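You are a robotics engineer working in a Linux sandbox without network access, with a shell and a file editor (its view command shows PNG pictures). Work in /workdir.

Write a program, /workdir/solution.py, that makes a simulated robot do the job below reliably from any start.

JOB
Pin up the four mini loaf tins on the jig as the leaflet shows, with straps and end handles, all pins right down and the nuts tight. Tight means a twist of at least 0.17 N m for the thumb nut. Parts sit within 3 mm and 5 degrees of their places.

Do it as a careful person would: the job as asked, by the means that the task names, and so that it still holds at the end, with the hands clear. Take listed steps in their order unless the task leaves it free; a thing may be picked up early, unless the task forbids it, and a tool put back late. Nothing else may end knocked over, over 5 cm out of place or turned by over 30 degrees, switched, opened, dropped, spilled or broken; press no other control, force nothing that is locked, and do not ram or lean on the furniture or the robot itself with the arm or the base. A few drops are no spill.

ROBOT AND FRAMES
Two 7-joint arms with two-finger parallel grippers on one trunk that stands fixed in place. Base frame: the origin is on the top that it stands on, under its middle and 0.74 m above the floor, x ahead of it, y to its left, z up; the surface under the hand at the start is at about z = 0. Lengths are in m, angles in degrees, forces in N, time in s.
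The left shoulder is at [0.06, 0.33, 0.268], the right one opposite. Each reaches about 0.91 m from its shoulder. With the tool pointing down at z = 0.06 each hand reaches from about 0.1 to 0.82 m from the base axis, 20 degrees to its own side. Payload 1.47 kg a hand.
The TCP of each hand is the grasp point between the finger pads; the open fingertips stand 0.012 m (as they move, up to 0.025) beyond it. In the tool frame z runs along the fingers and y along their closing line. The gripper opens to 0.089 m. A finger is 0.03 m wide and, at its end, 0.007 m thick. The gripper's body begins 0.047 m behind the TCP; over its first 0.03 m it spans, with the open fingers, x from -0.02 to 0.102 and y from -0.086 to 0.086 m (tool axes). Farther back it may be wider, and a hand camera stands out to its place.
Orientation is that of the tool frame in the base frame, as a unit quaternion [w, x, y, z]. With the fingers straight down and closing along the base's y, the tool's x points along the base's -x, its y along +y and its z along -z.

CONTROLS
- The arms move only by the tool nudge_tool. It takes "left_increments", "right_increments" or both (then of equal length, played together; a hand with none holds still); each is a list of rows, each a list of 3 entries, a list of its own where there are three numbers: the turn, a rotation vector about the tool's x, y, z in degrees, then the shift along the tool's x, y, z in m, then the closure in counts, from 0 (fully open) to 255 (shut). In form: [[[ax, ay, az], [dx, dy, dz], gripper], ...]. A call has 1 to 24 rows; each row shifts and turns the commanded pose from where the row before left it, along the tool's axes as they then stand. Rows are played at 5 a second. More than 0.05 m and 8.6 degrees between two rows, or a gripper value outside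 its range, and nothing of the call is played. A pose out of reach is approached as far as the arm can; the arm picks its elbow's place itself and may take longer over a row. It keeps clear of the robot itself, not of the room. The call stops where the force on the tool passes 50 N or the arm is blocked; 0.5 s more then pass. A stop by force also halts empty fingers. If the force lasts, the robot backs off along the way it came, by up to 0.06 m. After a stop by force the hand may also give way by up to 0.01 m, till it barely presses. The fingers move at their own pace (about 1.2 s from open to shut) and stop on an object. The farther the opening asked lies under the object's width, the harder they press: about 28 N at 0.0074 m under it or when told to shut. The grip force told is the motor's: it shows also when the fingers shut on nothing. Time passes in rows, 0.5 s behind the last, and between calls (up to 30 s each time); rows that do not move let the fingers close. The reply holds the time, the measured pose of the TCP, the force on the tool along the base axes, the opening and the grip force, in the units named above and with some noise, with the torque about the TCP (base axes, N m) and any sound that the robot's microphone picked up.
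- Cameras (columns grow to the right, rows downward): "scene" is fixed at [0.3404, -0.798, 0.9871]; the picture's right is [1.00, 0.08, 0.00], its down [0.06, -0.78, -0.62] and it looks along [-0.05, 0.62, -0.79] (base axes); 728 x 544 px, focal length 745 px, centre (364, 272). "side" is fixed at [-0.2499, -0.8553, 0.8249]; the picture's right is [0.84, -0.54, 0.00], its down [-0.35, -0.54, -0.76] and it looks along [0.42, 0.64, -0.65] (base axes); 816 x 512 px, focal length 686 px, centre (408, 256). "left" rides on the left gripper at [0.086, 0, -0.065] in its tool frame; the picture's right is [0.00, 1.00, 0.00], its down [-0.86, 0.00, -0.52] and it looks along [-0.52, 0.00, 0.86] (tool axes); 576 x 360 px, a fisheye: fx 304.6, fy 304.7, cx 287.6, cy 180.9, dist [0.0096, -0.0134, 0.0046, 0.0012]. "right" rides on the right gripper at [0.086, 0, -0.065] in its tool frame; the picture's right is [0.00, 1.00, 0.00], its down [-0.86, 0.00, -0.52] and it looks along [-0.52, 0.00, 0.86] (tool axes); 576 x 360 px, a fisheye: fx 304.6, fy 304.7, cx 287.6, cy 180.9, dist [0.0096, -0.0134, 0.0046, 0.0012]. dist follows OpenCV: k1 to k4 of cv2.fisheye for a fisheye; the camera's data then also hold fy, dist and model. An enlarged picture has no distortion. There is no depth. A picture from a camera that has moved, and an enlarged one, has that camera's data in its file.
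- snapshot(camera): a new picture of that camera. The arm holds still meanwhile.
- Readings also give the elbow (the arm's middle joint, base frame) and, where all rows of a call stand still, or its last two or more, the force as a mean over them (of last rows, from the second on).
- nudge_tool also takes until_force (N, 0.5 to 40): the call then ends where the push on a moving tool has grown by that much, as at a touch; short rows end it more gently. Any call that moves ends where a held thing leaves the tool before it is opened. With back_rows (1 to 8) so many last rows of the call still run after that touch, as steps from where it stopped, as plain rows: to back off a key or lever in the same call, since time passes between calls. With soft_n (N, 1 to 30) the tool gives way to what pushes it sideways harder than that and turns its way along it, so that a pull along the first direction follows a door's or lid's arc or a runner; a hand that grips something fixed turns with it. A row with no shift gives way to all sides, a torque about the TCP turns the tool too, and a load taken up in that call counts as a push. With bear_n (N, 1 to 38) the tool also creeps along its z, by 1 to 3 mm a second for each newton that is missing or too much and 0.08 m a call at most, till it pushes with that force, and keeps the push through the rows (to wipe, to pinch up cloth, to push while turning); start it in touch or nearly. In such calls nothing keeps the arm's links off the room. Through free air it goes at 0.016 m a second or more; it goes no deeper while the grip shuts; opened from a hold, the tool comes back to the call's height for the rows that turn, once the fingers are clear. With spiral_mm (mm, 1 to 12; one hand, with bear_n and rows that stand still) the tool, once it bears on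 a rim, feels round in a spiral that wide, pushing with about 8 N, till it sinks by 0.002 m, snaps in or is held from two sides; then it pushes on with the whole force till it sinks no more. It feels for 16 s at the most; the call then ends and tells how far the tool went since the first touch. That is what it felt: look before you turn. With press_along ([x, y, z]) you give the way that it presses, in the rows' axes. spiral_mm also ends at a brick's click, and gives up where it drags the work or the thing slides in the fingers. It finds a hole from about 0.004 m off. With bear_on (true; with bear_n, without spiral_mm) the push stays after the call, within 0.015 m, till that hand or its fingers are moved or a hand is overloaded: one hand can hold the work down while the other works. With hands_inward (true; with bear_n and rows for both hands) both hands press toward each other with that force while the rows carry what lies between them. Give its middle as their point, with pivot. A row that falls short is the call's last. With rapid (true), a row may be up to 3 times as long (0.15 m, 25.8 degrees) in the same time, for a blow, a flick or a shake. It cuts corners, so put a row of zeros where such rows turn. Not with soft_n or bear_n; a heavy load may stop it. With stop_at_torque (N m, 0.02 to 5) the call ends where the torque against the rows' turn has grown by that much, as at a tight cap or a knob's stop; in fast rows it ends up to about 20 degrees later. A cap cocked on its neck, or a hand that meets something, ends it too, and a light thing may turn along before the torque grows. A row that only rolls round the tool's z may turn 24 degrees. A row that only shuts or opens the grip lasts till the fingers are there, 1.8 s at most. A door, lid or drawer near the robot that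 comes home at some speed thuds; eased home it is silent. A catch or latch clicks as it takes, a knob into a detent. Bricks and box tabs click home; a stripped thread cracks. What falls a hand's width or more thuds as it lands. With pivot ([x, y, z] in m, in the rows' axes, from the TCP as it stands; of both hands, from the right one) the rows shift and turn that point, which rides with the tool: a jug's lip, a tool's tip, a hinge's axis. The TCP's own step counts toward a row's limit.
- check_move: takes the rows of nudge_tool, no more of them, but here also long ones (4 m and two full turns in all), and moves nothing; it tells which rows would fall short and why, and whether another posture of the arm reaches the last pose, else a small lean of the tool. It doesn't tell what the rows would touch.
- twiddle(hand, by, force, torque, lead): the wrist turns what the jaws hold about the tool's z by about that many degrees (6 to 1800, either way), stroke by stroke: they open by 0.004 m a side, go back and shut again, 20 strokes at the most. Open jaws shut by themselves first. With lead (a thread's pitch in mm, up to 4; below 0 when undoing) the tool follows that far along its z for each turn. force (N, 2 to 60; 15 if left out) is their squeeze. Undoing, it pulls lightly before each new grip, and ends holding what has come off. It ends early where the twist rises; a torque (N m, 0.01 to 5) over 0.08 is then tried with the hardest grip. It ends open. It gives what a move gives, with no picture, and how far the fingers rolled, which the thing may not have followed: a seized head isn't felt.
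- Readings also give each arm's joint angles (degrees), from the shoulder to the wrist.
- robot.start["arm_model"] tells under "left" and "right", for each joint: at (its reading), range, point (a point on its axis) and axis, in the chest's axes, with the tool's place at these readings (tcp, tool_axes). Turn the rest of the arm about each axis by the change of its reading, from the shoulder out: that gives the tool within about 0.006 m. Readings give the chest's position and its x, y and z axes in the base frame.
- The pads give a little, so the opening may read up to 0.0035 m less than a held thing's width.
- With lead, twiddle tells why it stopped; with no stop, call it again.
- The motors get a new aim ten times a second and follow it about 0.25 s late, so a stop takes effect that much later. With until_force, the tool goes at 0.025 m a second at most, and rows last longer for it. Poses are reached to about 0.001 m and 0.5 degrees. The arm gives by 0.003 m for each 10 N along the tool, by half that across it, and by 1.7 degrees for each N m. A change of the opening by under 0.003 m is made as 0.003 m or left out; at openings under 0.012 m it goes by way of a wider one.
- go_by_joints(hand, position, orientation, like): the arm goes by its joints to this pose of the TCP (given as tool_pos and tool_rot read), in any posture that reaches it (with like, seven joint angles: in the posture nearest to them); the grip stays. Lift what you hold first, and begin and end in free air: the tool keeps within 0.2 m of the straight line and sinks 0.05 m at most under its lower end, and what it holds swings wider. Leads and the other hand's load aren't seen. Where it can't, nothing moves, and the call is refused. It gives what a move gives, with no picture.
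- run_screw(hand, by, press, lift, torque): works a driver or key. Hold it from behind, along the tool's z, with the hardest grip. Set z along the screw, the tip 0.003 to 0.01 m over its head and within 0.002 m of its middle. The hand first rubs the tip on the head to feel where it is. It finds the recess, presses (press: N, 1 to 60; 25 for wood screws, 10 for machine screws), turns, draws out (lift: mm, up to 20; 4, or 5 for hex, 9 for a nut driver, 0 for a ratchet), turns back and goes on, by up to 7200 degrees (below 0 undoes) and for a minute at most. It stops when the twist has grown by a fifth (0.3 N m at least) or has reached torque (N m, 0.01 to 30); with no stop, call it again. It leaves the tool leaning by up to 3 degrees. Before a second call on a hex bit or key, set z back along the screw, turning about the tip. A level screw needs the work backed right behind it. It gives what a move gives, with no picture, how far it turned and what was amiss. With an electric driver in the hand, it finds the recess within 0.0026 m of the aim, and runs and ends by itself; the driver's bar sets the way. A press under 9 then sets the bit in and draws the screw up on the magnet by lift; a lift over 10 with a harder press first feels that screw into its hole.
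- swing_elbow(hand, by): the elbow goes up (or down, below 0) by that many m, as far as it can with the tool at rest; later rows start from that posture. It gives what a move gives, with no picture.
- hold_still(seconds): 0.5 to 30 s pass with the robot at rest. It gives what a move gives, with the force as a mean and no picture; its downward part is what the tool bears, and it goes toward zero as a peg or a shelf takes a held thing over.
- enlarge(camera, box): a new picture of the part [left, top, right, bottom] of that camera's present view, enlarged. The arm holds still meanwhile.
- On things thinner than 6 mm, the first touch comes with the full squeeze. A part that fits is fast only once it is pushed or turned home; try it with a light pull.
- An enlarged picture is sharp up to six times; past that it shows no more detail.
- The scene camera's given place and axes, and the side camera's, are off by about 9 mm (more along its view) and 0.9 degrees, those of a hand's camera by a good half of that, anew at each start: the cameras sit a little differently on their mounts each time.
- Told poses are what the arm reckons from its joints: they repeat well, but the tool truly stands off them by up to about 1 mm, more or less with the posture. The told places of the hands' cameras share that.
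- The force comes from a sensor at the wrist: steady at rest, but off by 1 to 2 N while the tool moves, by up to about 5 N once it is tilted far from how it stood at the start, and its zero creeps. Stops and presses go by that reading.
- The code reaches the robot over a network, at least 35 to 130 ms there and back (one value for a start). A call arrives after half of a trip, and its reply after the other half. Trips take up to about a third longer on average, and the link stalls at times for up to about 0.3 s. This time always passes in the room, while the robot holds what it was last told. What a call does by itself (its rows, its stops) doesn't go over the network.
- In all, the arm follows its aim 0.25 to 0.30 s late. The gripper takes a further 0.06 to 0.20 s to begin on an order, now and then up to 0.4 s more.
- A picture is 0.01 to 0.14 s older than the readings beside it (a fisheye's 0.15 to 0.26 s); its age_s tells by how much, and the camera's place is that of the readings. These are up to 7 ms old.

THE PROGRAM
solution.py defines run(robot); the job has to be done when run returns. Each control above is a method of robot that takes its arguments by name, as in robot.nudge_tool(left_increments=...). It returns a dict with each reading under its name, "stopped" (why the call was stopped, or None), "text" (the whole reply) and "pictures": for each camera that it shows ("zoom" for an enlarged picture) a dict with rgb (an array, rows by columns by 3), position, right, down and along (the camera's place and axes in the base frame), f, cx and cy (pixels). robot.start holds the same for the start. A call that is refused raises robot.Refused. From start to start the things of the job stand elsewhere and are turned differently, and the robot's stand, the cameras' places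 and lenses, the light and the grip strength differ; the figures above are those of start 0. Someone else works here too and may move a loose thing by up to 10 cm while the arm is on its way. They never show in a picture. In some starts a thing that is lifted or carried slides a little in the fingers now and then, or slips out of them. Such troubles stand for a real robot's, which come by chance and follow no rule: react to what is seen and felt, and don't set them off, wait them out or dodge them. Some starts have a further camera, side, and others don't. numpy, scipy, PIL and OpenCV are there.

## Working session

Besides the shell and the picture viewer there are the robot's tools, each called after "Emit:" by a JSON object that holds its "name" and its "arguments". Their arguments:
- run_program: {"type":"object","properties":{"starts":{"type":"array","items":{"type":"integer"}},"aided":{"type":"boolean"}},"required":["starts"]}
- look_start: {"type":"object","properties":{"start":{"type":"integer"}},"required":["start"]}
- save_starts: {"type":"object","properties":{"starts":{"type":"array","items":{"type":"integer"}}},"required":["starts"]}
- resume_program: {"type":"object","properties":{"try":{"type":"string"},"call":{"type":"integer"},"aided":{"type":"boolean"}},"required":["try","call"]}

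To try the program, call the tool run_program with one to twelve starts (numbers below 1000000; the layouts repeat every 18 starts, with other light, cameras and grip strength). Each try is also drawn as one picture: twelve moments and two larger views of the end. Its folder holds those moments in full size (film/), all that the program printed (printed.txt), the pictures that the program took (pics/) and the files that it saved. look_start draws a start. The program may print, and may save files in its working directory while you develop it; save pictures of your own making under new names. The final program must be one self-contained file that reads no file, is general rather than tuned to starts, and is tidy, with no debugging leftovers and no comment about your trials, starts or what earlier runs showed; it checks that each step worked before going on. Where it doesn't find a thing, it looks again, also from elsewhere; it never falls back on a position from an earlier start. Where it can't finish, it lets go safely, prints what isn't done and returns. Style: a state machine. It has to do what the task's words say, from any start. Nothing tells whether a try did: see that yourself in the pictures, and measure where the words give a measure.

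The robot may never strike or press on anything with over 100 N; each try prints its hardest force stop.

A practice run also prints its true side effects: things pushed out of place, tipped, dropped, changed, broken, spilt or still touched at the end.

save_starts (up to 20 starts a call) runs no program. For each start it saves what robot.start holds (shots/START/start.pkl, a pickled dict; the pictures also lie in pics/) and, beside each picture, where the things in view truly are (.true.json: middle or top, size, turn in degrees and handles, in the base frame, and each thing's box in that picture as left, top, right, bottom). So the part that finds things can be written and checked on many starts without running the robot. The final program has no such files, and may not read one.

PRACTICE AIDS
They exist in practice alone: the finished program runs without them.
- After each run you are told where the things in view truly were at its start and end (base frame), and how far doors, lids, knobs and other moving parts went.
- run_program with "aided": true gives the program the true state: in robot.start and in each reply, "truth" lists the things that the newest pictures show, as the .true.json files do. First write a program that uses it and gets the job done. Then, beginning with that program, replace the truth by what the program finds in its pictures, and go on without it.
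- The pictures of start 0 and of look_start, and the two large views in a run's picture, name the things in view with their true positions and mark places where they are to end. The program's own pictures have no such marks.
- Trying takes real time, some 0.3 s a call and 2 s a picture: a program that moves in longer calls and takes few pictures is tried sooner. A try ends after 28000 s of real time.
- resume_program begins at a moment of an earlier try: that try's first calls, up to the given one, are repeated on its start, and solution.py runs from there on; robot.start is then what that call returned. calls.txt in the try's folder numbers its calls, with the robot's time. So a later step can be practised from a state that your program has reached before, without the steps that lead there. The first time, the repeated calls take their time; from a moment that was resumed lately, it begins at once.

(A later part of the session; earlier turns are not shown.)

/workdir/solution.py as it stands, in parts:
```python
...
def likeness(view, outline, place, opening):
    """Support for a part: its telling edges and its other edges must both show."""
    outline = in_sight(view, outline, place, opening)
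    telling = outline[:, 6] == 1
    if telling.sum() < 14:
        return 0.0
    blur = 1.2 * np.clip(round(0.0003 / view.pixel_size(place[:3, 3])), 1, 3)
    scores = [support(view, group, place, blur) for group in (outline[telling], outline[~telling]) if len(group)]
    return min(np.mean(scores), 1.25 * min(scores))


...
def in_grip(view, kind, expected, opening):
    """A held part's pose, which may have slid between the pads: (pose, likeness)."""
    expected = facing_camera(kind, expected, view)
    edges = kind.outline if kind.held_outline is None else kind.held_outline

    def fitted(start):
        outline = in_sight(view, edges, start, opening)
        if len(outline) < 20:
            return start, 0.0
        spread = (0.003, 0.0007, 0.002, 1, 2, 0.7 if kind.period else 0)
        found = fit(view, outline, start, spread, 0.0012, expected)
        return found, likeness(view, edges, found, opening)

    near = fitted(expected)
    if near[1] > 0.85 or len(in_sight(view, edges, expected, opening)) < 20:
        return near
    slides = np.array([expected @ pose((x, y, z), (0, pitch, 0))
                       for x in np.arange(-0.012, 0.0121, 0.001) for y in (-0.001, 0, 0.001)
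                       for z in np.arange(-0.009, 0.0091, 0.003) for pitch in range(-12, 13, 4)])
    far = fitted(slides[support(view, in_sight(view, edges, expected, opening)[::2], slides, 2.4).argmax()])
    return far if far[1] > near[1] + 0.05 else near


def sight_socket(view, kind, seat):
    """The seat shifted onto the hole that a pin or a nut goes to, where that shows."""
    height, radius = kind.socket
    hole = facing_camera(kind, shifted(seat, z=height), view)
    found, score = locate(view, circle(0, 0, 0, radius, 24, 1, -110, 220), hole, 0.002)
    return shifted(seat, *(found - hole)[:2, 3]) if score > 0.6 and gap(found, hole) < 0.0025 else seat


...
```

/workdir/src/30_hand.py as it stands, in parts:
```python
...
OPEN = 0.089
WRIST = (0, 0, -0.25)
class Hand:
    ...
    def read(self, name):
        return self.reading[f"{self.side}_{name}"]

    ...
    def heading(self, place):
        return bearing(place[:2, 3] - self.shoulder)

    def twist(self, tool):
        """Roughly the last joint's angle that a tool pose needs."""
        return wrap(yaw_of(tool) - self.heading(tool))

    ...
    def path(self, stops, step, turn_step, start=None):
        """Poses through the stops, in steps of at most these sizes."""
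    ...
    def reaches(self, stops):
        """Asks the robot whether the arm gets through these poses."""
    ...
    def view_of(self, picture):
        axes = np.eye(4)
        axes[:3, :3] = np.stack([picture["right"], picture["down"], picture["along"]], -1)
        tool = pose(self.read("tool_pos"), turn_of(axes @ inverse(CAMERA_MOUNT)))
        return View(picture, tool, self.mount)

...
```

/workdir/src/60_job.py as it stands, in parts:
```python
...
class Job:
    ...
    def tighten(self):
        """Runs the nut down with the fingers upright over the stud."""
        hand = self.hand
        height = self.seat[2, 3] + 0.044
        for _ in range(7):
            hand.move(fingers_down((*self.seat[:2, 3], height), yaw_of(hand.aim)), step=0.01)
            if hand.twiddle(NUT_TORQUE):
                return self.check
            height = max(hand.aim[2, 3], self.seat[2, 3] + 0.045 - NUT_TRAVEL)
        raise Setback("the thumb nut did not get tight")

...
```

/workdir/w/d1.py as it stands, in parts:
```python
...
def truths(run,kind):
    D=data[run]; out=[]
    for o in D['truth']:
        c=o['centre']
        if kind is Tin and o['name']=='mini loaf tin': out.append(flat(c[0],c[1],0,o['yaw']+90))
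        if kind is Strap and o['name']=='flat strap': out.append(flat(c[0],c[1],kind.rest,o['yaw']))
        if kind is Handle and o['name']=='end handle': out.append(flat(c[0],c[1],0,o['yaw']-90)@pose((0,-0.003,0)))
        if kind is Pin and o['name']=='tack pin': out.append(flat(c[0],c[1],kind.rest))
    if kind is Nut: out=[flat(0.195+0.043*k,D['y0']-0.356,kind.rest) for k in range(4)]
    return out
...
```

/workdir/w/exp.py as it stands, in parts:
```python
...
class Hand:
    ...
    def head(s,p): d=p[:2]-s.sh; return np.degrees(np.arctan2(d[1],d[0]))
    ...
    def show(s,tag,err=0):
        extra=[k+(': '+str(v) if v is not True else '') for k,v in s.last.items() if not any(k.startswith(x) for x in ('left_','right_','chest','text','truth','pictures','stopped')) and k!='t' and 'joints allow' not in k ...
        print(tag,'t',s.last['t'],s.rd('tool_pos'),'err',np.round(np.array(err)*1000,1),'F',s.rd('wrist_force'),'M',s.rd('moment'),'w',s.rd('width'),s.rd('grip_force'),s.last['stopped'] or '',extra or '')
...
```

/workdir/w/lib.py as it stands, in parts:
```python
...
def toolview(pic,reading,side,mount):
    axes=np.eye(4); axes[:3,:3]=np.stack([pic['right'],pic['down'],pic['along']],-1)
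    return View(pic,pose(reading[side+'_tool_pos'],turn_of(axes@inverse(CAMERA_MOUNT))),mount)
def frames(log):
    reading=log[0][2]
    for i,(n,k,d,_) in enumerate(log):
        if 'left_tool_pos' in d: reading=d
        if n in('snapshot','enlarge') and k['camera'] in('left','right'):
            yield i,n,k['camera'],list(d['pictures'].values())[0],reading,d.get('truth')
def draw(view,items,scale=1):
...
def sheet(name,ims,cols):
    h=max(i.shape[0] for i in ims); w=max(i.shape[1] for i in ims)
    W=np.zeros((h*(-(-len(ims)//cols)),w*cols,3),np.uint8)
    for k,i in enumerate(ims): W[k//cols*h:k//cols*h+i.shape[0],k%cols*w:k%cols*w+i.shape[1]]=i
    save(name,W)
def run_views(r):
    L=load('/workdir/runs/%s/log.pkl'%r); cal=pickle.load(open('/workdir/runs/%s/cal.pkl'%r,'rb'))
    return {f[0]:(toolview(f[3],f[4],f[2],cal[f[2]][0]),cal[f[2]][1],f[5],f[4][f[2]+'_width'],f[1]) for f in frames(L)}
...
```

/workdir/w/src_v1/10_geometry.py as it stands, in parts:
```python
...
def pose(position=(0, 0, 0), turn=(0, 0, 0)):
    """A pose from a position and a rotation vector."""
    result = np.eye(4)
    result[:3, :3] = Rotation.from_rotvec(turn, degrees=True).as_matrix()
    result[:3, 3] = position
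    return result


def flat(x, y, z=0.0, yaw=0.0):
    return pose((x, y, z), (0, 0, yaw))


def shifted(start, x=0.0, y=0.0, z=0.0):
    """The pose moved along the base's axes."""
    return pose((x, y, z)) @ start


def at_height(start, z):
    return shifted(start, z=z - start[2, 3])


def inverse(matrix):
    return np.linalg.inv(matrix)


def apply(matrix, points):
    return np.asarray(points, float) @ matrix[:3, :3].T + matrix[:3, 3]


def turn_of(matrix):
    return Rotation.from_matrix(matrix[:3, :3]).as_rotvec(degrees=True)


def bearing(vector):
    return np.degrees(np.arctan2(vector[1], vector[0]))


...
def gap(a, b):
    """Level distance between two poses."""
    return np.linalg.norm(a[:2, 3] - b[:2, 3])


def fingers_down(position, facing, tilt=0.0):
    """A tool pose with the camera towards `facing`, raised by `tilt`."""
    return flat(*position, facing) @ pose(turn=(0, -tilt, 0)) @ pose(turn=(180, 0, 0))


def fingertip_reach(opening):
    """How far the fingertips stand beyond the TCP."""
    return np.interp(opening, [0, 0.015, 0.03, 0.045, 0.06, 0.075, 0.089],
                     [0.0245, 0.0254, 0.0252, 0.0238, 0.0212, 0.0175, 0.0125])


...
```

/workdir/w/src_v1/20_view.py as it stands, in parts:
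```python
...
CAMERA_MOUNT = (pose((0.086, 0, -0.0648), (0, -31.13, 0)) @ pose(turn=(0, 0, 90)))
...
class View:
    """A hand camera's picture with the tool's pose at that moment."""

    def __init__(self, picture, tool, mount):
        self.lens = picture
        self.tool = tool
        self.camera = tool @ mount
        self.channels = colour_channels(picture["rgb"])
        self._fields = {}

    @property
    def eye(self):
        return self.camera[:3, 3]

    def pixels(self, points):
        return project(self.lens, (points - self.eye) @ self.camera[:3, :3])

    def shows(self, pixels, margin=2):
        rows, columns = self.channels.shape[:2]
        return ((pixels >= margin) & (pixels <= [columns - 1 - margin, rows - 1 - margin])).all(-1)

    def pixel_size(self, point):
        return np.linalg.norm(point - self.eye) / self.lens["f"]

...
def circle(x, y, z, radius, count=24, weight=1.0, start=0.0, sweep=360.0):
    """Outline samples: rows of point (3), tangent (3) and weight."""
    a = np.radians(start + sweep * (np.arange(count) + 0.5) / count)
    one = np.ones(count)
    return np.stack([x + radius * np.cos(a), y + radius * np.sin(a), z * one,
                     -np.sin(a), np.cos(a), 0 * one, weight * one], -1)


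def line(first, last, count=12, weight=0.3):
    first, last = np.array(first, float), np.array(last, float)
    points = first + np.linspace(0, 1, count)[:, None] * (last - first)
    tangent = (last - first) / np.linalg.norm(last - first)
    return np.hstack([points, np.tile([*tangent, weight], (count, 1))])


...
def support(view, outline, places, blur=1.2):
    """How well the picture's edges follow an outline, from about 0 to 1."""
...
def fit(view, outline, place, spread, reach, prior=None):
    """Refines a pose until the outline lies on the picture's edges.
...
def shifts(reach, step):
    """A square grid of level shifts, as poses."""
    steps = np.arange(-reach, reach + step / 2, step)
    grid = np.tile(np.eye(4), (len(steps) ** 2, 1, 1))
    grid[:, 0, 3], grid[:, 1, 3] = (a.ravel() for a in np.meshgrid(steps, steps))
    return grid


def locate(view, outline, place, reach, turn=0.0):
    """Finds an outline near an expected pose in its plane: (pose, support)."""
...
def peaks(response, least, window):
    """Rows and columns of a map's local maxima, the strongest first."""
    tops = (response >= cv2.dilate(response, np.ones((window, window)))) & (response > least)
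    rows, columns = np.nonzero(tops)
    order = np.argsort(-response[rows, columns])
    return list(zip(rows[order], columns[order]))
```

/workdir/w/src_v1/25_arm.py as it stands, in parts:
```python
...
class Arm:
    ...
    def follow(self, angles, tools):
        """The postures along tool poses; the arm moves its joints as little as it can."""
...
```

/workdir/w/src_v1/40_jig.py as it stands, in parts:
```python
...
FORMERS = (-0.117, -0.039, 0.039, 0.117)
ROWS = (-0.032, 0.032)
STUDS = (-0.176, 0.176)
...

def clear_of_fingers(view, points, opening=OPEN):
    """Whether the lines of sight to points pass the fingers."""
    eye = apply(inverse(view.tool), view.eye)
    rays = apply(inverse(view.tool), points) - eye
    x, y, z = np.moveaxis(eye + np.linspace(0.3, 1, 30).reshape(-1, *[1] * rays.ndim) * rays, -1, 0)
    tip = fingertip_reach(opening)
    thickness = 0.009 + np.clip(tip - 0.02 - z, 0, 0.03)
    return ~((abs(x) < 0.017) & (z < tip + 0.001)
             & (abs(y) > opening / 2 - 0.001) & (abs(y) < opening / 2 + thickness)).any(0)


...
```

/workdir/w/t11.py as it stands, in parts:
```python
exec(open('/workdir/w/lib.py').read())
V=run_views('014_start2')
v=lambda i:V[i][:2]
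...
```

View /workdir/w/m1.png

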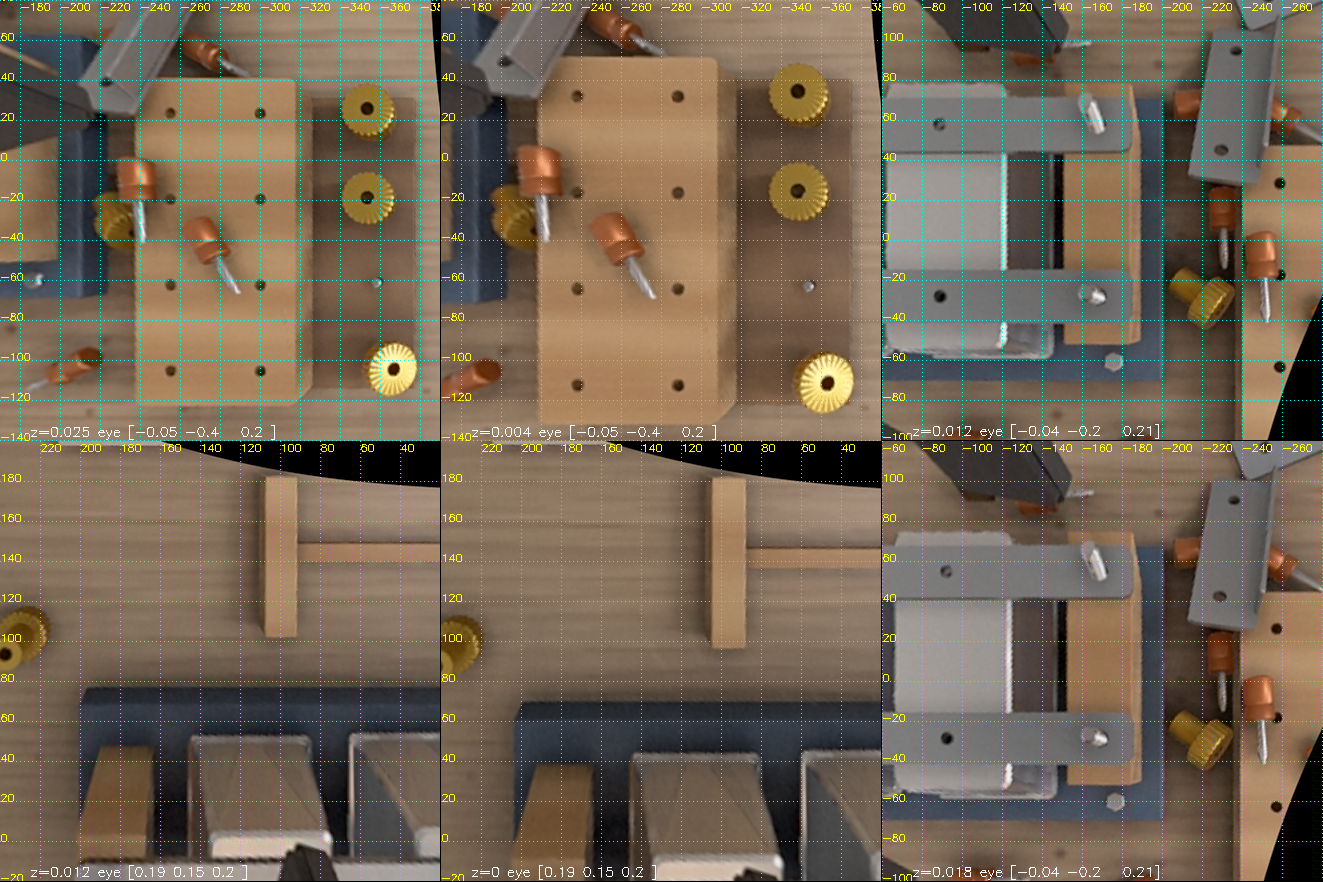

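```bash
cd /workdir && cat > src/45_parts.py <<'E'


# ---------------------------------------------------------------------------
# The parts.  A part's frame has z up, as it sits on the jig, from the face that
# it rests on there; x runs along a flat part's length.
# ---------------------------------------------------------------------------

FINGER_HALF_WIDTH = 0.015
FINGERTIP = 0.025


@dataclass(eq=False)
class Kind:
    name: str
    half: tuple             # half length and half width of its top face
    top: float              # height of that face
    tint: tuple             # the mix of colour channels that sets it off from wood
    rest: float             # its height where it is laid out
    supply: tuple           # where on the bench, from the jig, the search begins
    opening: float          # of the fingers that go round it
    width: float            # of the fingers that hold it
    hover: float            # distance from which it is looked at before the grip
    depth: float            # how far it goes down into or over its seat
    cruise: float           # height at which it is carried over the bench

    def lowest(self, place):
        return apply(place, self.hull)[:, 2].min()

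    def highest(self, place):
        return apply(place, self.hull)[:, 2].max()

    def footing(self, place):
        """The height of what a part in this pose rests on."""
        return self.lowest(place)

    def centre(self, place):
        return apply(place, self.middle)


@dataclass(eq=False)
class Flat(Kind):
    """A part made of sheet."""
    period: int             # turn after which it looks the same
    outline: np.ndarray     # edges seen from above; those of weight 1 tell it apart
    tips: list              # where the fingertips may go, the best first
    tilts: tuple            # how the fingers may lean
    leans: list             # (roll, pitch) with which it may lie against things

    def __post_init__(self):
        self.middle = (0, 0, min(self.top, 0.042))
        self.hull = np.array([(u * self.half[0], v * self.half[1], z) for u in np.linspace(-1, 1, 5)
                              for v in (-1, 1) for z in (0, self.outline[:, 2].max())])

    def edges(self, place, eye, held):
        return self.outline

    def distance(self, points):
        x, y, z = points.T
        return np.maximum(np.maximum(abs(x) - self.half[0], abs(y) - self.half[1]) - 0.06 * self.top,
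                          z - self.hull[:, 2].max())

    def overlap(self, a, b):
        return (abs((inverse(a) @ b)[:2, 3]) < 1.7 * np.array(self.half)).all()

    def attitudes(self, yaw, astray):
        return [flat(0, 0, 0, yaw + turn) @ pose(turn=(*lean, 0)) for turn in range(0, self.period, 180)
                for lean in [(0, 0)] + self.leans * astray]

    def spread(self, place, loose):
        return np.array([0.003, 0.003, 0.004 * loose, 5 * loose, 5 * loose, 3])

    def grips(self, part, level):
        """(effort, the part's pose, the tool's pose in its frame) for each way to take it."""
        for x, y, z in self.tips:
            z = max(z, level + 0.0003 - part[2, 3])
            for facing in (0, 180):
                for tilt in self.tilts:
                    tip = (x, y, z + 0.008 * abs(np.sin(np.radians(tilt))))
                    yield (abs(tilt) / 30 + 30 * abs(x), part,
                           fingers_down(tip, facing, tilt) @ pose((0, 0, -FINGERTIP)))


@dataclass(eq=False)
class Round(Kind):
    """A turned part with a head."""
    profile: list           # cylinders (low, high, radius), the head first
    bore: float             # radius of a hole along its axis, or 0
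    bite: float             # how far the fingertips go past the head's middle
    socket: tuple           # height and radius of the hole that shows its seat
    lying: float            # its lean when it lies on its side

    period = 45

    def __post_init__(self):
        self.middle = (0, 0, np.mean(self.profile[0][:2]))
        self.hull = np.vstack([circle(0, 0, z, radius, 8, start=-22.5)[:, :3]
                               for low, high, radius in self.profile for z in (low, high)])

    def sunk(self, place):
        """Whether it stands with its shank in a hole."""
        return place[2, 2] > 0.95 and self.profile[-1][0] < 0

    def footing(self, place):
        return place[2, 3] if self.sunk(place) else self.lowest(place)

    def edges(self, place, eye, held):
        """The rims and flanks that show from an eye point."""
        eye = apply(inverse(place), eye)
        profile = [part for part in self.profile if held or part[0] >= 0 or not self.sunk(place)]
        side = np.cross((0, 0, 1), eye) / np.hypot(*eye[:2])
        slant = np.hypot(*eye[:2]) / np.linalg.norm(eye)
        edges = []
        for index, (low, high, radius) in enumerate(profile):
            weight = 0.5 if index else 1
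            edges += [line(flank + (0, 0, low + 0.001), flank + (0, 0, high - 0.001),
                           round(slant * (high - low) / 0.0012), weight)
                      for flank in (radius * side, -radius * side)]
            edges += [circle(0, 0, z, radius, 28, weight) for z in (low, high) if radius > 0.003]
        edges = np.vstack(edges)
        sight = edges[:, :3] + np.linspace(-0.04, 0.04, 81)[:, None, None] * eye / np.linalg.norm(eye)
        edges = edges[(self.distance(sight, profile) > -0.0003).all(0)]
        if self.bore and slant < 0.9:
            edges = np.vstack([edges, circle(0, 0, self.top * (eye[2] > 0), self.bore, 20, 0.9)])
        return edges

    def distance(self, points, profile=None):
        radial, z = np.hypot(points[..., 0], points[..., 1]), points[..., 2]
        return np.min([np.max([radial - radius, low - z, z - high], 0)
                       for low, high, radius in profile or self.profile], 0)

    def overlap(self, a, b):
        return np.linalg.norm((self.centre(a) - self.centre(b))[:2]) < 1.55 * self.half[0]

    def attitudes(self, yaw, astray):
        others = [pose(turn=(0, 180, 0))] + [flat(0, 0, 0, turn) @ pose(turn=(0, lean, 0))
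                                             for turn in range(0, 360, 15) for lean in {90, self.lying}]
        return [np.eye(4)] + others * astray

    def spread(self, place, loose):
        height = 0.003 * loose
        if abs(place[2, 2]) > 0.95:
            return np.array([0.003, 0.003, height, 5 * loose, 5 * loose, 0])
        return np.array([height, 0.003, 0.003, 8, 12 * loose, 0])

    def grips(self, part, level):
        """(effort, the part's pose, the tool's pose in its frame) for each way to take it.
        A part that must be stood up is taken aslant, in a corner of the pads."""
        centre, upright = self.centre(part), part[2, 2] > 0.95
        if abs(part[2, 2]) > 0.95:
            facings = range(0, 360, 45)
        else:
            facings = bearing(part[:3, 2]) + np.array([0, 180])
        room = centre[2] - self.footing(part) - 0.0007
        for facing in facings:
            for tilt in (0, 15, -15) + (35, 45, 55) * (not upright):
                sine, cosine = abs(np.sin(np.radians(tilt))), np.cos(np.radians(tilt))
                bite = self.bite if upright else 0.0045
                aside = np.clip(FINGER_HALF_WIDTH - (room - bite * cosine) / (sine + 1e-9), 0, 0.0115)
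                tool = fingers_down(centre, facing, tilt) @ pose((aside * np.sign(tilt), 0, bite - FINGERTIP))
                frame = part @ flat(0, 0, 0, bearing(tool[:3, 1] @ part[:3, :3]) - 90)
                yield abs(tilt) / 30, frame, inverse(frame) @ tool


def holes(places, z, radius):
    return np.vstack([circle(x, 0, z, radius) for x in places])


def long_edge(half_x, y, z, count=12):
    return line((0.004 - half_x, y, z), (half_x - 0.004, y, z), count, 0.05)


def end_edges(half_x, low_y, high_y, z):
    return np.vstack([line((x, low_y + 0.004, z), (x, high_y - 0.004, z), 6, 0.05)
                      for x in (-half_x, half_x)])


def leans(rolls, pitches):
    return ([(sign * roll, 0) for roll in rolls for sign in (-1, 1)]
            + [(0, sign * pitch) for pitch in pitches for sign in (-1, 1)])


GREY = (0, -1, -1)

TIN = Flat(
    "tin", half=(0.051, 0.023), top=0.042, tint=GREY, rest=0.0, supply=(-0.03, 0.3),
    opening=0.068, width=0.05, hover=0.07, depth=0.04, cruise=0.05, period=180,
    outline=np.vstack([holes(ROWS, 0.042, 0.0024), end_edges(0.051, -0.023, 0.023, 0.041),
                       long_edge(0.051, -0.023, 0.041), long_edge(0.051, 0.023, 0.041)]),
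    tips=[(x, 0, 0.021) for x in (0, 0.025, -0.025)], tilts=(0, 15, -15, 30, -30),
    leans=leans((15, 30), (10, 20, 30)))
STRAP = Flat(
    "strap", half=(0.189, 0.01), top=0.0025, tint=GREY, rest=0.0142, supply=(0.14, 0),
    opening=0.034, width=0.02, hover=0.06, depth=0.021, cruise=0.03, period=180,
    outline=np.vstack([holes(FORMERS, 0.0025, 0.0024), holes(STUDS, 0.0025, 0.0033),
                       end_edges(0.189, -0.01, 0.01, 0.0025),
                       long_edge(0.189, -0.01, 0.0025, 48), long_edge(0.189, 0.01, 0.0025, 48)]),
    tips=[(0, 0, -0.0027)], tilts=(0,), leans=leans((), (3,)))
PIN = Round(
    "pin", half=(0.007, 0.007), top=0.02, tint=(0, 1, -0.3), rest=0.025, supply=(-0.04, -0.29),
    opening=0.028, width=0.0137, hover=0.04, depth=0.02, cruise=0.053,
    profile=[(0.0072, 0.0198, 0.0063), (0, 0.0072, 0.0061), (-0.017, 0, 0.00215), (-0.02, -0.017, 0.001)],
    bore=0, bite=0.008, socket=(0.0, 0.0024), lying=90)
HANDLE = Flat(                          # its lip stands on the +y side
    "end handle", half=(0.048, 0.016), top=0.0025, tint=GREY, rest=0.0, supply=(0.15, -0.3),
    opening=0.016, width=0.0023, hover=0.06, depth=0.018, cruise=0.04, period=360,
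    outline=np.vstack([holes(ROWS, 0.0025, 0.0033), end_edges(0.048, -0.013, 0.019, 0.0025),
                       long_edge(0.048, -0.013, 0.0025), long_edge(0.041, 0.0178, 0.017)]),
    tips=[(0, 0.0178, 0.006)], tilts=(0, 15, -15), leans=leans((15, 30), (10, 20)))
NUT = Round(
    "thumb nut", half=(0.013, 0.013), top=0.027, tint=(0, -1, 1), rest=0.004, supply=(-0.04, -0.33),
    opening=0.038, width=0.0247, hover=0.04, depth=0.009, cruise=0.04,
    profile=[(0.0163, 0.0267, 0.0123), (0, 0.0163, 0.0075)],
    bore=0.0032, bite=0.0027, socket=(-0.006, 0.0033), lying=73)

# The leaflet's steps: each part with its seat on the jig.
STEPS = ([(TIN, flat(0, y, 0.018)) for y in FORMERS]
         + [(STRAP, flat(x, 0, 0.06, 90)) for x in ROWS]
         + [(PIN, flat(x, y, 0.0625)) for y in FORMERS for x in ROWS]
         + [(HANDLE, flat(0, y, 0.0625, 0 if y > 0 else 180)) for y in STUDS]
         + [(NUT, flat(x, y, 0.071)) for y in STUDS for x in ROWS])
NUT_TRAVEL = 0.0063     # from set on to tight
NUT_TORQUE = 0.25
E
cat > src/50_seeing.py <<'E'


# ---------------------------------------------------------------------------
# Seeing the parts
# ---------------------------------------------------------------------------


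def in_sight(view, kind, place, held=False):
    """The samples of a part's outline that the picture shows past the fingers."""
    outline = kind.edges(place, view.eye, held)
    points = apply(place, outline[:, :3])
    return outline[view.shows(view.pixels(points), 4) & clear_of_fingers(view, points)]


def likeness(view, kind, place, held=False):
    """Support for a part: its telling edges and its other edges must both show."""
    outline = in_sight(view, kind, place, held)
    telling = outline[:, 6] == 1
    if telling.sum() < 14:
        return 0.0
    blur = 1.2 * np.clip(round(0.0003 / view.pixel_size(place[:3, 3])), 1, 3)
    scores = [support(view, group, place, blur) for group in (outline[telling], outline[~telling]) if len(group)]
    return min(np.mean(scores), 1.25 * min(scores))


def glimpses(view, kind, rest):
    """Rough middles and headings of the patches that have a part's colour and size."""
    square = isinstance(kind, Flat)
    step, margin = (0.003 if square else 0.002), 0.008
    height = rest + kind.middle[2]
    above = view.eye[2] - height
    middle = view.eye[:2] + 0.5 * above * view.camera[:2, 2] / max(-view.camera[2, 2], 0.5)
    reach = np.clip(1.3 * above, 0.2, 0.42)
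    colours, points, seen = view.plan(flat(*middle, height), reach, reach, step)
    tint = colours @ np.float32(kind.tint)
    tint = np.clip(np.where(seen, tint - np.median(tint[seen]), 0), -0.1, 0.6).astype(np.float32)
    count = int((np.hypot(*kind.half) + margin) / step)
    x, y = np.meshgrid(*[np.arange(-count, count + 1) * step] * 2)
    yaws = np.arange(0, 180, np.degrees(0.008 / kind.half[0])) if square else [0.0]
    matches = []
    for yaw in yaws:
        u, v, _ = np.moveaxis(apply(flat(0, 0, 0, -yaw), np.stack([x, y, 0 * x], -1)), -1, 0)
        outside = (np.maximum(abs(u) - kind.half[0], abs(v) - kind.half[1]) if square
                   else np.hypot(u, v) - kind.half[0])
        face, rim = (np.float32(mask / mask.sum()) for mask in (outside <= 0, (outside > 0) & (outside <= margin)))
        on_face, on_rim = cv2.filter2D(tint, -1, face), cv2.filter2D(tint, -1, rim)
        variance = cv2.filter2D(tint ** 2, -1, (face + rim) / 2) - (on_face + on_rim) ** 2 / 4
        matches.append((on_face - on_rim) / 2 / np.sqrt(np.maximum(variance, 0) + 0.05 ** 2))
    matches = np.array(matches)
    return [(points[row, column], yaws[matches[:, row, column].argmax()])
            for row, column in peaks(matches.max(0), 0.4, 2 * int(kind.half[1] / step) + 1)[:24]]


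def resting_poses(view, kind, point, yaw, bench, astray):
    """The poses in which a part might rest with its middle seen at a point: as
    it is laid out or, if parts are astray, any way up on whatever is there."""
    poses = []
    for attitude in kind.attitudes(yaw, astray):
        for level in bench.levels if astray else [kind.rest]:
            middle = kind.centre(attitude)
            height = level + middle[2] - kind.footing(attitude)
            seen = point + (view.eye - point) * (height - point[2]) / (view.eye[2] - point[2])
            place = pose(seen - middle) @ attitude
            if not astray or bench.bears(apply(place, kind.hull), level):
                poses.append(place)
    return poses


def pin_down(view, kind, starts, reach, loose=False):
    """A resting part's exact pose near one of the expected ones: (pose, likeness)."""
    size = view.pixel_size(starts[0][:3, 3])
    step = max(1.3 * size, reach / (5 if len(starts) > 2 else 9))
    blur = 1.2 * np.clip(round(step / size), 1, 4)
    arcs = np.arange(-int(reach / step), int(reach / step) + 1) * step if isinstance(kind, Flat) else [0]
    leads = []
    for start in starts:
        outline = in_sight(view, kind, start)
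        if len(outline) >= 20:
            tries = np.vstack([shifts(reach, step) @ start @ flat(0, 0, 0, np.degrees(arc / kind.half[0]))
                               for arc in arcs])
            scores = support(view, outline[::1 + len(outline) // 70], tries, blur)
            leads.append((scores.max(), tries[scores.argmax()]))
    best = starts[0], 0.0
    for _, lead in sorted(leads, key=lambda entry: -entry[0])[:5]:
        for freedom in range(1 + loose):
            outline = in_sight(view, kind, lead)
            if len(outline) >= 20:
                lead = fit(view, outline, lead, kind.spread(lead, freedom), max(1.2 * step, 0.0007))
                score = likeness(view, kind, lead) - 0.05 * freedom
                best = max(best, (lead, score), key=lambda entry: entry[1])
    return best


def spot(view, kind, bench, astray):
    """All parts of a kind that a picture shows."""
    found = []
    for rest in {kind.rest, 0.03 if astray and isinstance(kind, Flat) else kind.rest}:
        for point, yaw in glimpses(view, kind, rest):
            place, score = pin_down(view, kind, resting_poses(view, kind, point, yaw, bench, False), 0.008)
            found.append((place, score))
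            if astray and score < 0.88 and (starts := resting_poses(view, kind, point, yaw, bench, True)):
                place, score = pin_down(view, kind, starts, 0.008, True)
                found.append((place, score - 0.03))
    parts = []
    for place, score in sorted(found, key=lambda entry: -entry[1]):
        if score > 0.66 and not any(kind.overlap(other, place) for other in parts):
            parts.append(place)
    return parts


def in_grip(view, kind, expected):
    """A held part's pose, which may have slid between the pads: (pose, likeness)."""

    def fitted(start):
        outline = in_sight(view, kind, start, True)
        if len(outline) < 20:
            return start, 0.0
        spread = (0.002, 0.0007, 0.002, 1, 2, 0.7 * isinstance(kind, Flat))
        found = fit(view, outline, start, spread, 0.0012, expected)
        return found, likeness(view, kind, found, True)

    near, outline = fitted(expected), in_sight(view, kind, expected, True)
    if near[1] > 0.85 or len(outline) < 20:
        return near
    slides = np.array([expected @ pose((x, y, z), (0, pitch, 0))
                       for x in np.arange(-0.012, 0.0121, 0.001) for y in (-0.001, 0, 0.001)
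                       for z in np.arange(-0.009, 0.0091, 0.003) for pitch in range(-12, 13, 4)])
    far = fitted(slides[support(view, outline[::2], slides, 2.4).argmax()])
    return far if far[1] > near[1] + 0.05 else near


def sight_socket(view, kind, seat):
    """The seat shifted onto the hole that a pin or a nut goes to, where that shows."""
    height, radius = kind.socket
    hole = shifted(seat, z=height)
    sight = view.eye - hole[:3, 3]
    if sight[2] < 0.5 * np.linalg.norm(sight):
        return seat
    hole = flat(*hole[:3, 3], bearing(sight))
    found, score = locate(view, circle(0, 0, 0, radius, 24, 1, -110, 220), hole, 0.002)
    return shifted(seat, *(found - hole)[:2, 3]) if score > 0.6 and gap(found, hole) < 0.0025 else seat
E
python3 - <<'E'
def sub(f,a,b,n=1):
    s=open(f).read(); assert a in s,(f,a); open(f,'w').write(s.replace(a,b,n))
V='/workdir/src/20_view.py'
sub(V,'''    """A hand camera's picture with the tool's pose at that moment."""

    def __init__(self, picture, tool, mount):
        self.lens = picture
        self.tool = tool
''','''    """A hand camera's picture with the tool's pose and opening at that moment."""

    def __init__(self, picture, tool, mount, opening):
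        self.lens = picture
        self.tool = tool
        self.opening = opening
''')
sub('/workdir/src/30_hand.py','return View(picture, tool, self.mount)','return View(picture, tool, self.mount, self.read("width"))')
J='/workdir/src/40_jig.py'
sub(J,'def clear_of_fingers(view, points, opening=OPEN):','def clear_of_fingers(view, points):')
sub(J,'''    eye = apply(inverse(view.tool), view.eye)
''','''    eye, opening = apply(inverse(view.tool), view.eye), view.opening
''')
sub('/workdir/w/lib.py','turn_of(axes@inverse(CAMERA_MOUNT))),mount)','turn_of(axes@inverse(CAMERA_MOUNT))),mount,reading[side+"_width"])')
E
cat > src/55_bench.py <<'E'


# ---------------------------------------------------------------------------
# Keeping clear of the room
# ---------------------------------------------------------------------------

SIDE_WALL = 0.55    # from the jig's middle, along it
# Low things round the jig as (least x, most x, least y, most y, top): its foot,
# the pins' block, the nuts' tray with its pegs, and the straps' rack.
FIXTURES = np.array([(-0.069, 0.069, -0.2, 0.2, 0.012), (-0.122, 0.041, -0.317, -0.238, 0.025),
                     (-0.122, 0.041, -0.372, -0.317, 0.004),
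                     *((x - 0.003, x + 0.003, -0.359, -0.353, 0.012) for x in (-0.105, -0.062, -0.019, 0.024)),
                     (0.102, 0.182, -0.108, -0.092, 0.0142), (0.102, 0.182, 0.092, 0.108, 0.0142),
                     (0.137, 0.147, -0.1, 0.1, 0.008)])
WORK = (-0.055, 0.055, -0.195, 0.195)
# What a part may come to lie on, and the height of its top.
SUPPORTS = np.array([(-1, 1, -1, 1, 0.0), *FIXTURES[1:3], (0.102, 0.182, -0.19, 0.19, 0.0155),
                     (*WORK, 0.016), (*WORK, 0.06)])


def beside(boxes, x, y):
    """Level distances from points to boxes; below zero inside them."""
    boxes = np.atleast_2d(boxes)[:, :, None]
    return np.max([boxes[:, 0] - x, x - boxes[:, 1], boxes[:, 2] - y, y - boxes[:, 3]], 0)


def as_balls(points, radius=0.0):
    return np.c_[points, np.full(len(points), radius)]


def hand_balls(tool, opening):
    """Balls (x, y, z, radius) round the camera, the gripper's body and the wrist."""
    side = 0.025 + opening / 2
    balls = np.array([(0.086, 0, -0.065, 0.024), (0.05, 0, -0.1, 0.025), (-0.04, 0, -0.125, 0.036),
                      (0, side, -0.064, 0.018), (0, -side, -0.064, 0.018),
                      (0, 0, -0.11, 0.05), (0, 0, -0.2, 0.055), (0, 0, -0.3, 0.07)])
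    return np.c_[apply(tool, balls[:, :3]), balls[:, 3]]


def finger_balls(tool, opening):
    points = [(x, side * (opening / 2 + 0.0035), fingertip_reach(opening) - back)
              for x in (-0.011, 0, 0.011) for side in (-1, 1) for back in (0.004, 0.016, 0.028)]
    return as_balls(apply(tool, points), 0.004)


class Bench:
    """What is known of the work place: the jig's pose and the loose parts."""

    levels = np.unique(SUPPORTS[:, 4])

    def __init__(self):
        self.jig = None
        self.loose = {kind: [] for kind, _ in STEPS}

    def local(self, points):
        return apply(inverse(self.jig), points).T

    def on_jig(self, point):
        return beside(WORK, *self.local(point)[:2]).item() < 0

    def bears(self, points, level):
        """Whether there is something of this height under any of the points."""
        x, y, _ = self.local(points)
        return (beside(SUPPORTS[SUPPORTS[:, 4] == level], x, y) < 0.003).any()

    def clearance(self, balls):
        """Least distance between balls and the jig, the bench, the leaflet
        behind the straps, the bowls beside it and the two walls."""
        x, y, z = self.local(balls[:, :3])
        distances = [np.maximum(beside(WORK, x, y)[0], z - 0.08),
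                     z,
                     np.max([0.865 * (0.195 + 0.58 * z - x), abs(y) - 0.215, z - 0.265], 0),
                     np.max([0.26 - x, z - 0.06], 0),
                     0.385 - x,
                     SIDE_WALL - y]
        return (np.min(distances, 0) - balls[:, 3]).min()

    def elbow_room(self, balls, part, level):
        """Least distance between balls and the low things that stand higher
        than a level, the loose parts among them, but for one."""
        x, y, z = self.local(balls[:, :3])
        boxes = FIXTURES[FIXTURES[:, 4] > level + 0.002]
        if not self.on_jig(part[:3, 3]):
            boxes = np.vstack([boxes, (*WORK, 0.08)])
        distances = list(np.maximum(beside(boxes, x, y), z - boxes[:, 4:]))
        distances += [kind.distance(apply(inverse(place), balls[:, :3]))
                      for kind, places in self.loose.items() for place in places if place is not part]
        return (np.min(distances, 0) - balls[:, 3]).min() if distances else 1.0

    def note(self, kind, places):
        """Takes in new sightings of loose parts, in place of older ones."""
        for place in places:
            x, y, _ = self.local(place[:3, 3])
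            if x < (0.2 if abs(y) < 0.21 else 0.3):
                self.forget(kind, place)
                self.loose[kind].append(place)

    def forget(self, kind, place):
        self.loose[kind] = [other for other in self.loose[kind] if not kind.overlap(other, place)]

    def route(self, hand, start, goal, opening):
        """Stops from one pose to another, as low as the things on the bench allow."""
        for height in (0.16, 0.21, 0.28):
            ends = [at_height(end, max(end[2, 3], height)) for end in (start, goal)]
            way = hand.path(ends[1:], 0.04, 15, ends[0])
            if self.clearance(np.vstack([hand_balls(tool, opening) for tool in way])) > 0.008:
                break
        return [*ends, goal]

    def carrying_routes(self, hand, kind, start, goal, held):
        """Ways to bring a held part over a goal, the safest first: low, and beside
        the jig rather than over it, so that a part which slips comes to no harm."""
        end = inverse(self.jig) @ goal
        x, y, _ = self.local((start @ held)[:3, 3])
        goal_x, goal_y, _ = end[:3, 3]
        low = max([kind.cruise] + [kind.highest(place) + 0.008 for place in self.loose[kind]])
        high = max(0.095, kind.lowest(end) + kind.depth + 0.019)
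        last = high if self.on_jig(goal[:3, 3]) else low
        lane = 0.095 + abs(apply(end, kind.hull)[:, 0] - goal_x).max()
        entry = np.sign(y) * np.clip(abs(y), 0.21 + np.hypot(*kind.half), 0.3) if abs(y) > 0.2 else y
        lanes = sorted((-lane, lane), key=lambda side: abs(side - goal_x) + 0.2 * abs(side - x))
        plans = [[(goal_x, goal_y, low)],
                 *([(side, entry, low), (side, goal_y, low), (side, goal_y, last), (goal_x, goal_y, last)]
                   for side in lanes),
                 *([(x, y, height), (goal_x, goal_y, height)] for height in (high, 0.14))]
        for plan in plans:
            stops = [self.jig @ shifted(end, px - goal_x, py - goal_y, pz - kind.lowest(end)) @ inverse(held)
                     for px, py, pz in plan]
            load = np.vstack([apply(tool @ held, kind.hull) for tool in hand.path(stops, 0.02, 10, start)])
            if plan[0][2] >= high or self.clearance(as_balls(load)) > 0.007:
                yield stops + [shifted(goal, z=kind.depth + 0.008) @ inverse(held)]

    def passable(self, hand, stops, opening):
        """Whether hand and arm get through the stops without touching the room."""
        tools = hand.path(stops, 0.06, 15)
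        postures = hand.arm.follow(hand.read("joint angles"), tools)
        for track, margin in (([hand_balls(tool, opening) for tool in tools], 0.003),
                              ([hand.arm.balls(angles) for angles in postures], 0.012)):
            room = [self.clearance(balls) for balls in track]
            if min(room) < min(margin, room[0] - 0.002):
                return False
        # A tightly folded arm swings its elbow out, which needs room.
        folded = np.maximum(-62 - postures[:, 1], postures[:, 3] - 178)
        cramped = self.local((*hand.shoulder, 0))[1] > SIDE_WALL - 0.42
        if cramped and folded.max() > max(folded[0], 0):
            return False
        return hand.reaches(stops)


def strain(hand, tool):
    """A cost that grows as a pose nears the limits of the arm."""
    radius = hand.radius(tool @ pose(WRIST))
    return 25 * max(0.25 - radius, 0) + 25 * max(radius - 0.66, 0) + (hand.twist(tool) / 180) ** 4


def viewpoints(hand, target, distance):
    """Tool poses whose camera looks at a target, as (cost, pose), the handiest first."""
    found = []
    for turn in range(-135, 136, 45):
        for tilt in (0, 15):
            axes = fingers_down((0, 0, 0), hand.heading(flat(*target)) + turn, tilt)
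            tool = pose(target - apply(axes @ CAMERA_MOUNT, (0, -0.1 * distance, distance))) @ axes
            cramped = 10 * max(0.33 - hand.radius(tool @ pose(WRIST)), 0)
            found.append((strain(hand, tool) + cramped + abs(turn) / 400 - tilt / 100, tool))
    return sorted(found, key=lambda entry: entry[0])
E
cat > w/t12.py <<'E'
exec(open('/workdir/w/lib.py').read())
import time
from multiprocessing import Pool
KINDS={'pin':PIN,'nut':NUT,'tin':TIN,'handle':HANDLE,'strap':STRAP}
NAMES={'tin':'mini loaf tin','strap':'flat strap','pin':'tack pin','end handle':'end handle','thumb nut':'thumb nut'}
def work(a):
    r,i,k=a; kind=KINDS[k]
    view,jig,truth,w,n=VV[r][i]; b=Bench(); b.jig=jig
    t=time.time(); P=spot(view,kind,b,True); t=time.time()-t
    T=[o for o in truth or [] if o.get('name')==NAMES[kind.name] and 'centre' in o]
    out=[]
    for p in P:
        c=apply(p,{'tin':(0,0,.021),'strap':(0,0,.00125),'pin':(0,0,0),'end handle':(0,.003,.0085)}.get(kind.name,(0,0,0)))
        lean=np.degrees(np.arccos(np.clip(p[2,2],-1,1))); s='%.2f l%.0f z%.0f'%(likeness(view,kind,p),lean,1000*kind.footing(p))
        if T:
            o=min(T,key=lambda o:np.linalg.norm(o['centre']-c)); s+=' e%.0f/%d'%(1000*np.linalg.norm(c-o['centre']),o['tilt'])
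        out.append(s)
    im=draw(view,[(in_sight(view,kind,p),p,s,(0,255,0)) for p,s in zip(P,out)],1 if n=='snapshot' else 0.62)
    cv2.putText(im,'%s #%d'%(r[4:],i),(5,15),0,0.5,(255,255,0),1)
    return '%s #%d %.0fs '%(r[4:],i,t)+' | '.join(out),im
jobs=[]; VV={}
for a in sys.argv[2:]:
    r,ids=a.split(':'); r=r if '_' in r else '014_start'+r; VV[r]=run_views(r)
    if '-' in ids: lo,hi=map(int,ids.split('-')); ids=[i for i in VV[r] if lo<=i<=hi and VV[r][i][4]=='snapshot']
    else: ids=map(int,ids.split(','))
    jobs+=[(r,i,sys.argv[1]) for i in ids]
with Pool(8) as p: R=p.map(work,jobs)
for s,_ in R: print(s)
sheet('/workdir/w/m1.png',[im for _,im in R][:9],3)
E
nproc; OMP_NUM_THREADS=1 python3 w/t12.py nut 8:399,419,437,458 2:532,554,574,594 10:415
```

```text
2
start8 #399 10s 0.86 l0 z4 | 0.86 l0 z4 | 0.85 l0 z4 | 0.83 l73 z-0
start8 #419 10s 0.87 l0 z4 | 0.86 l0 z4 | 0.85 l0 z4
start8 #437 9s 0.89 l0 z4 | 0.89 l180 z0 | 0.84 l0 z4
start8 #458 7s 0.93 l0 z4
start2 #532 6s 0.81 l73 z0
start2 #554 6s 0.92 l0 z4 | 0.91 l0 z4 | 0.87 l0 z-0
start2 #574 9s 0.91 l0 z4 | 0.75 l0 z-0 | 0.72 l73 z-0
start2 #594 4s 0.92 l180 z-0
start10 #415 5s 0.89 l0 z4 | 0.84 l0 z4 | 0.84 l0 z4
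```

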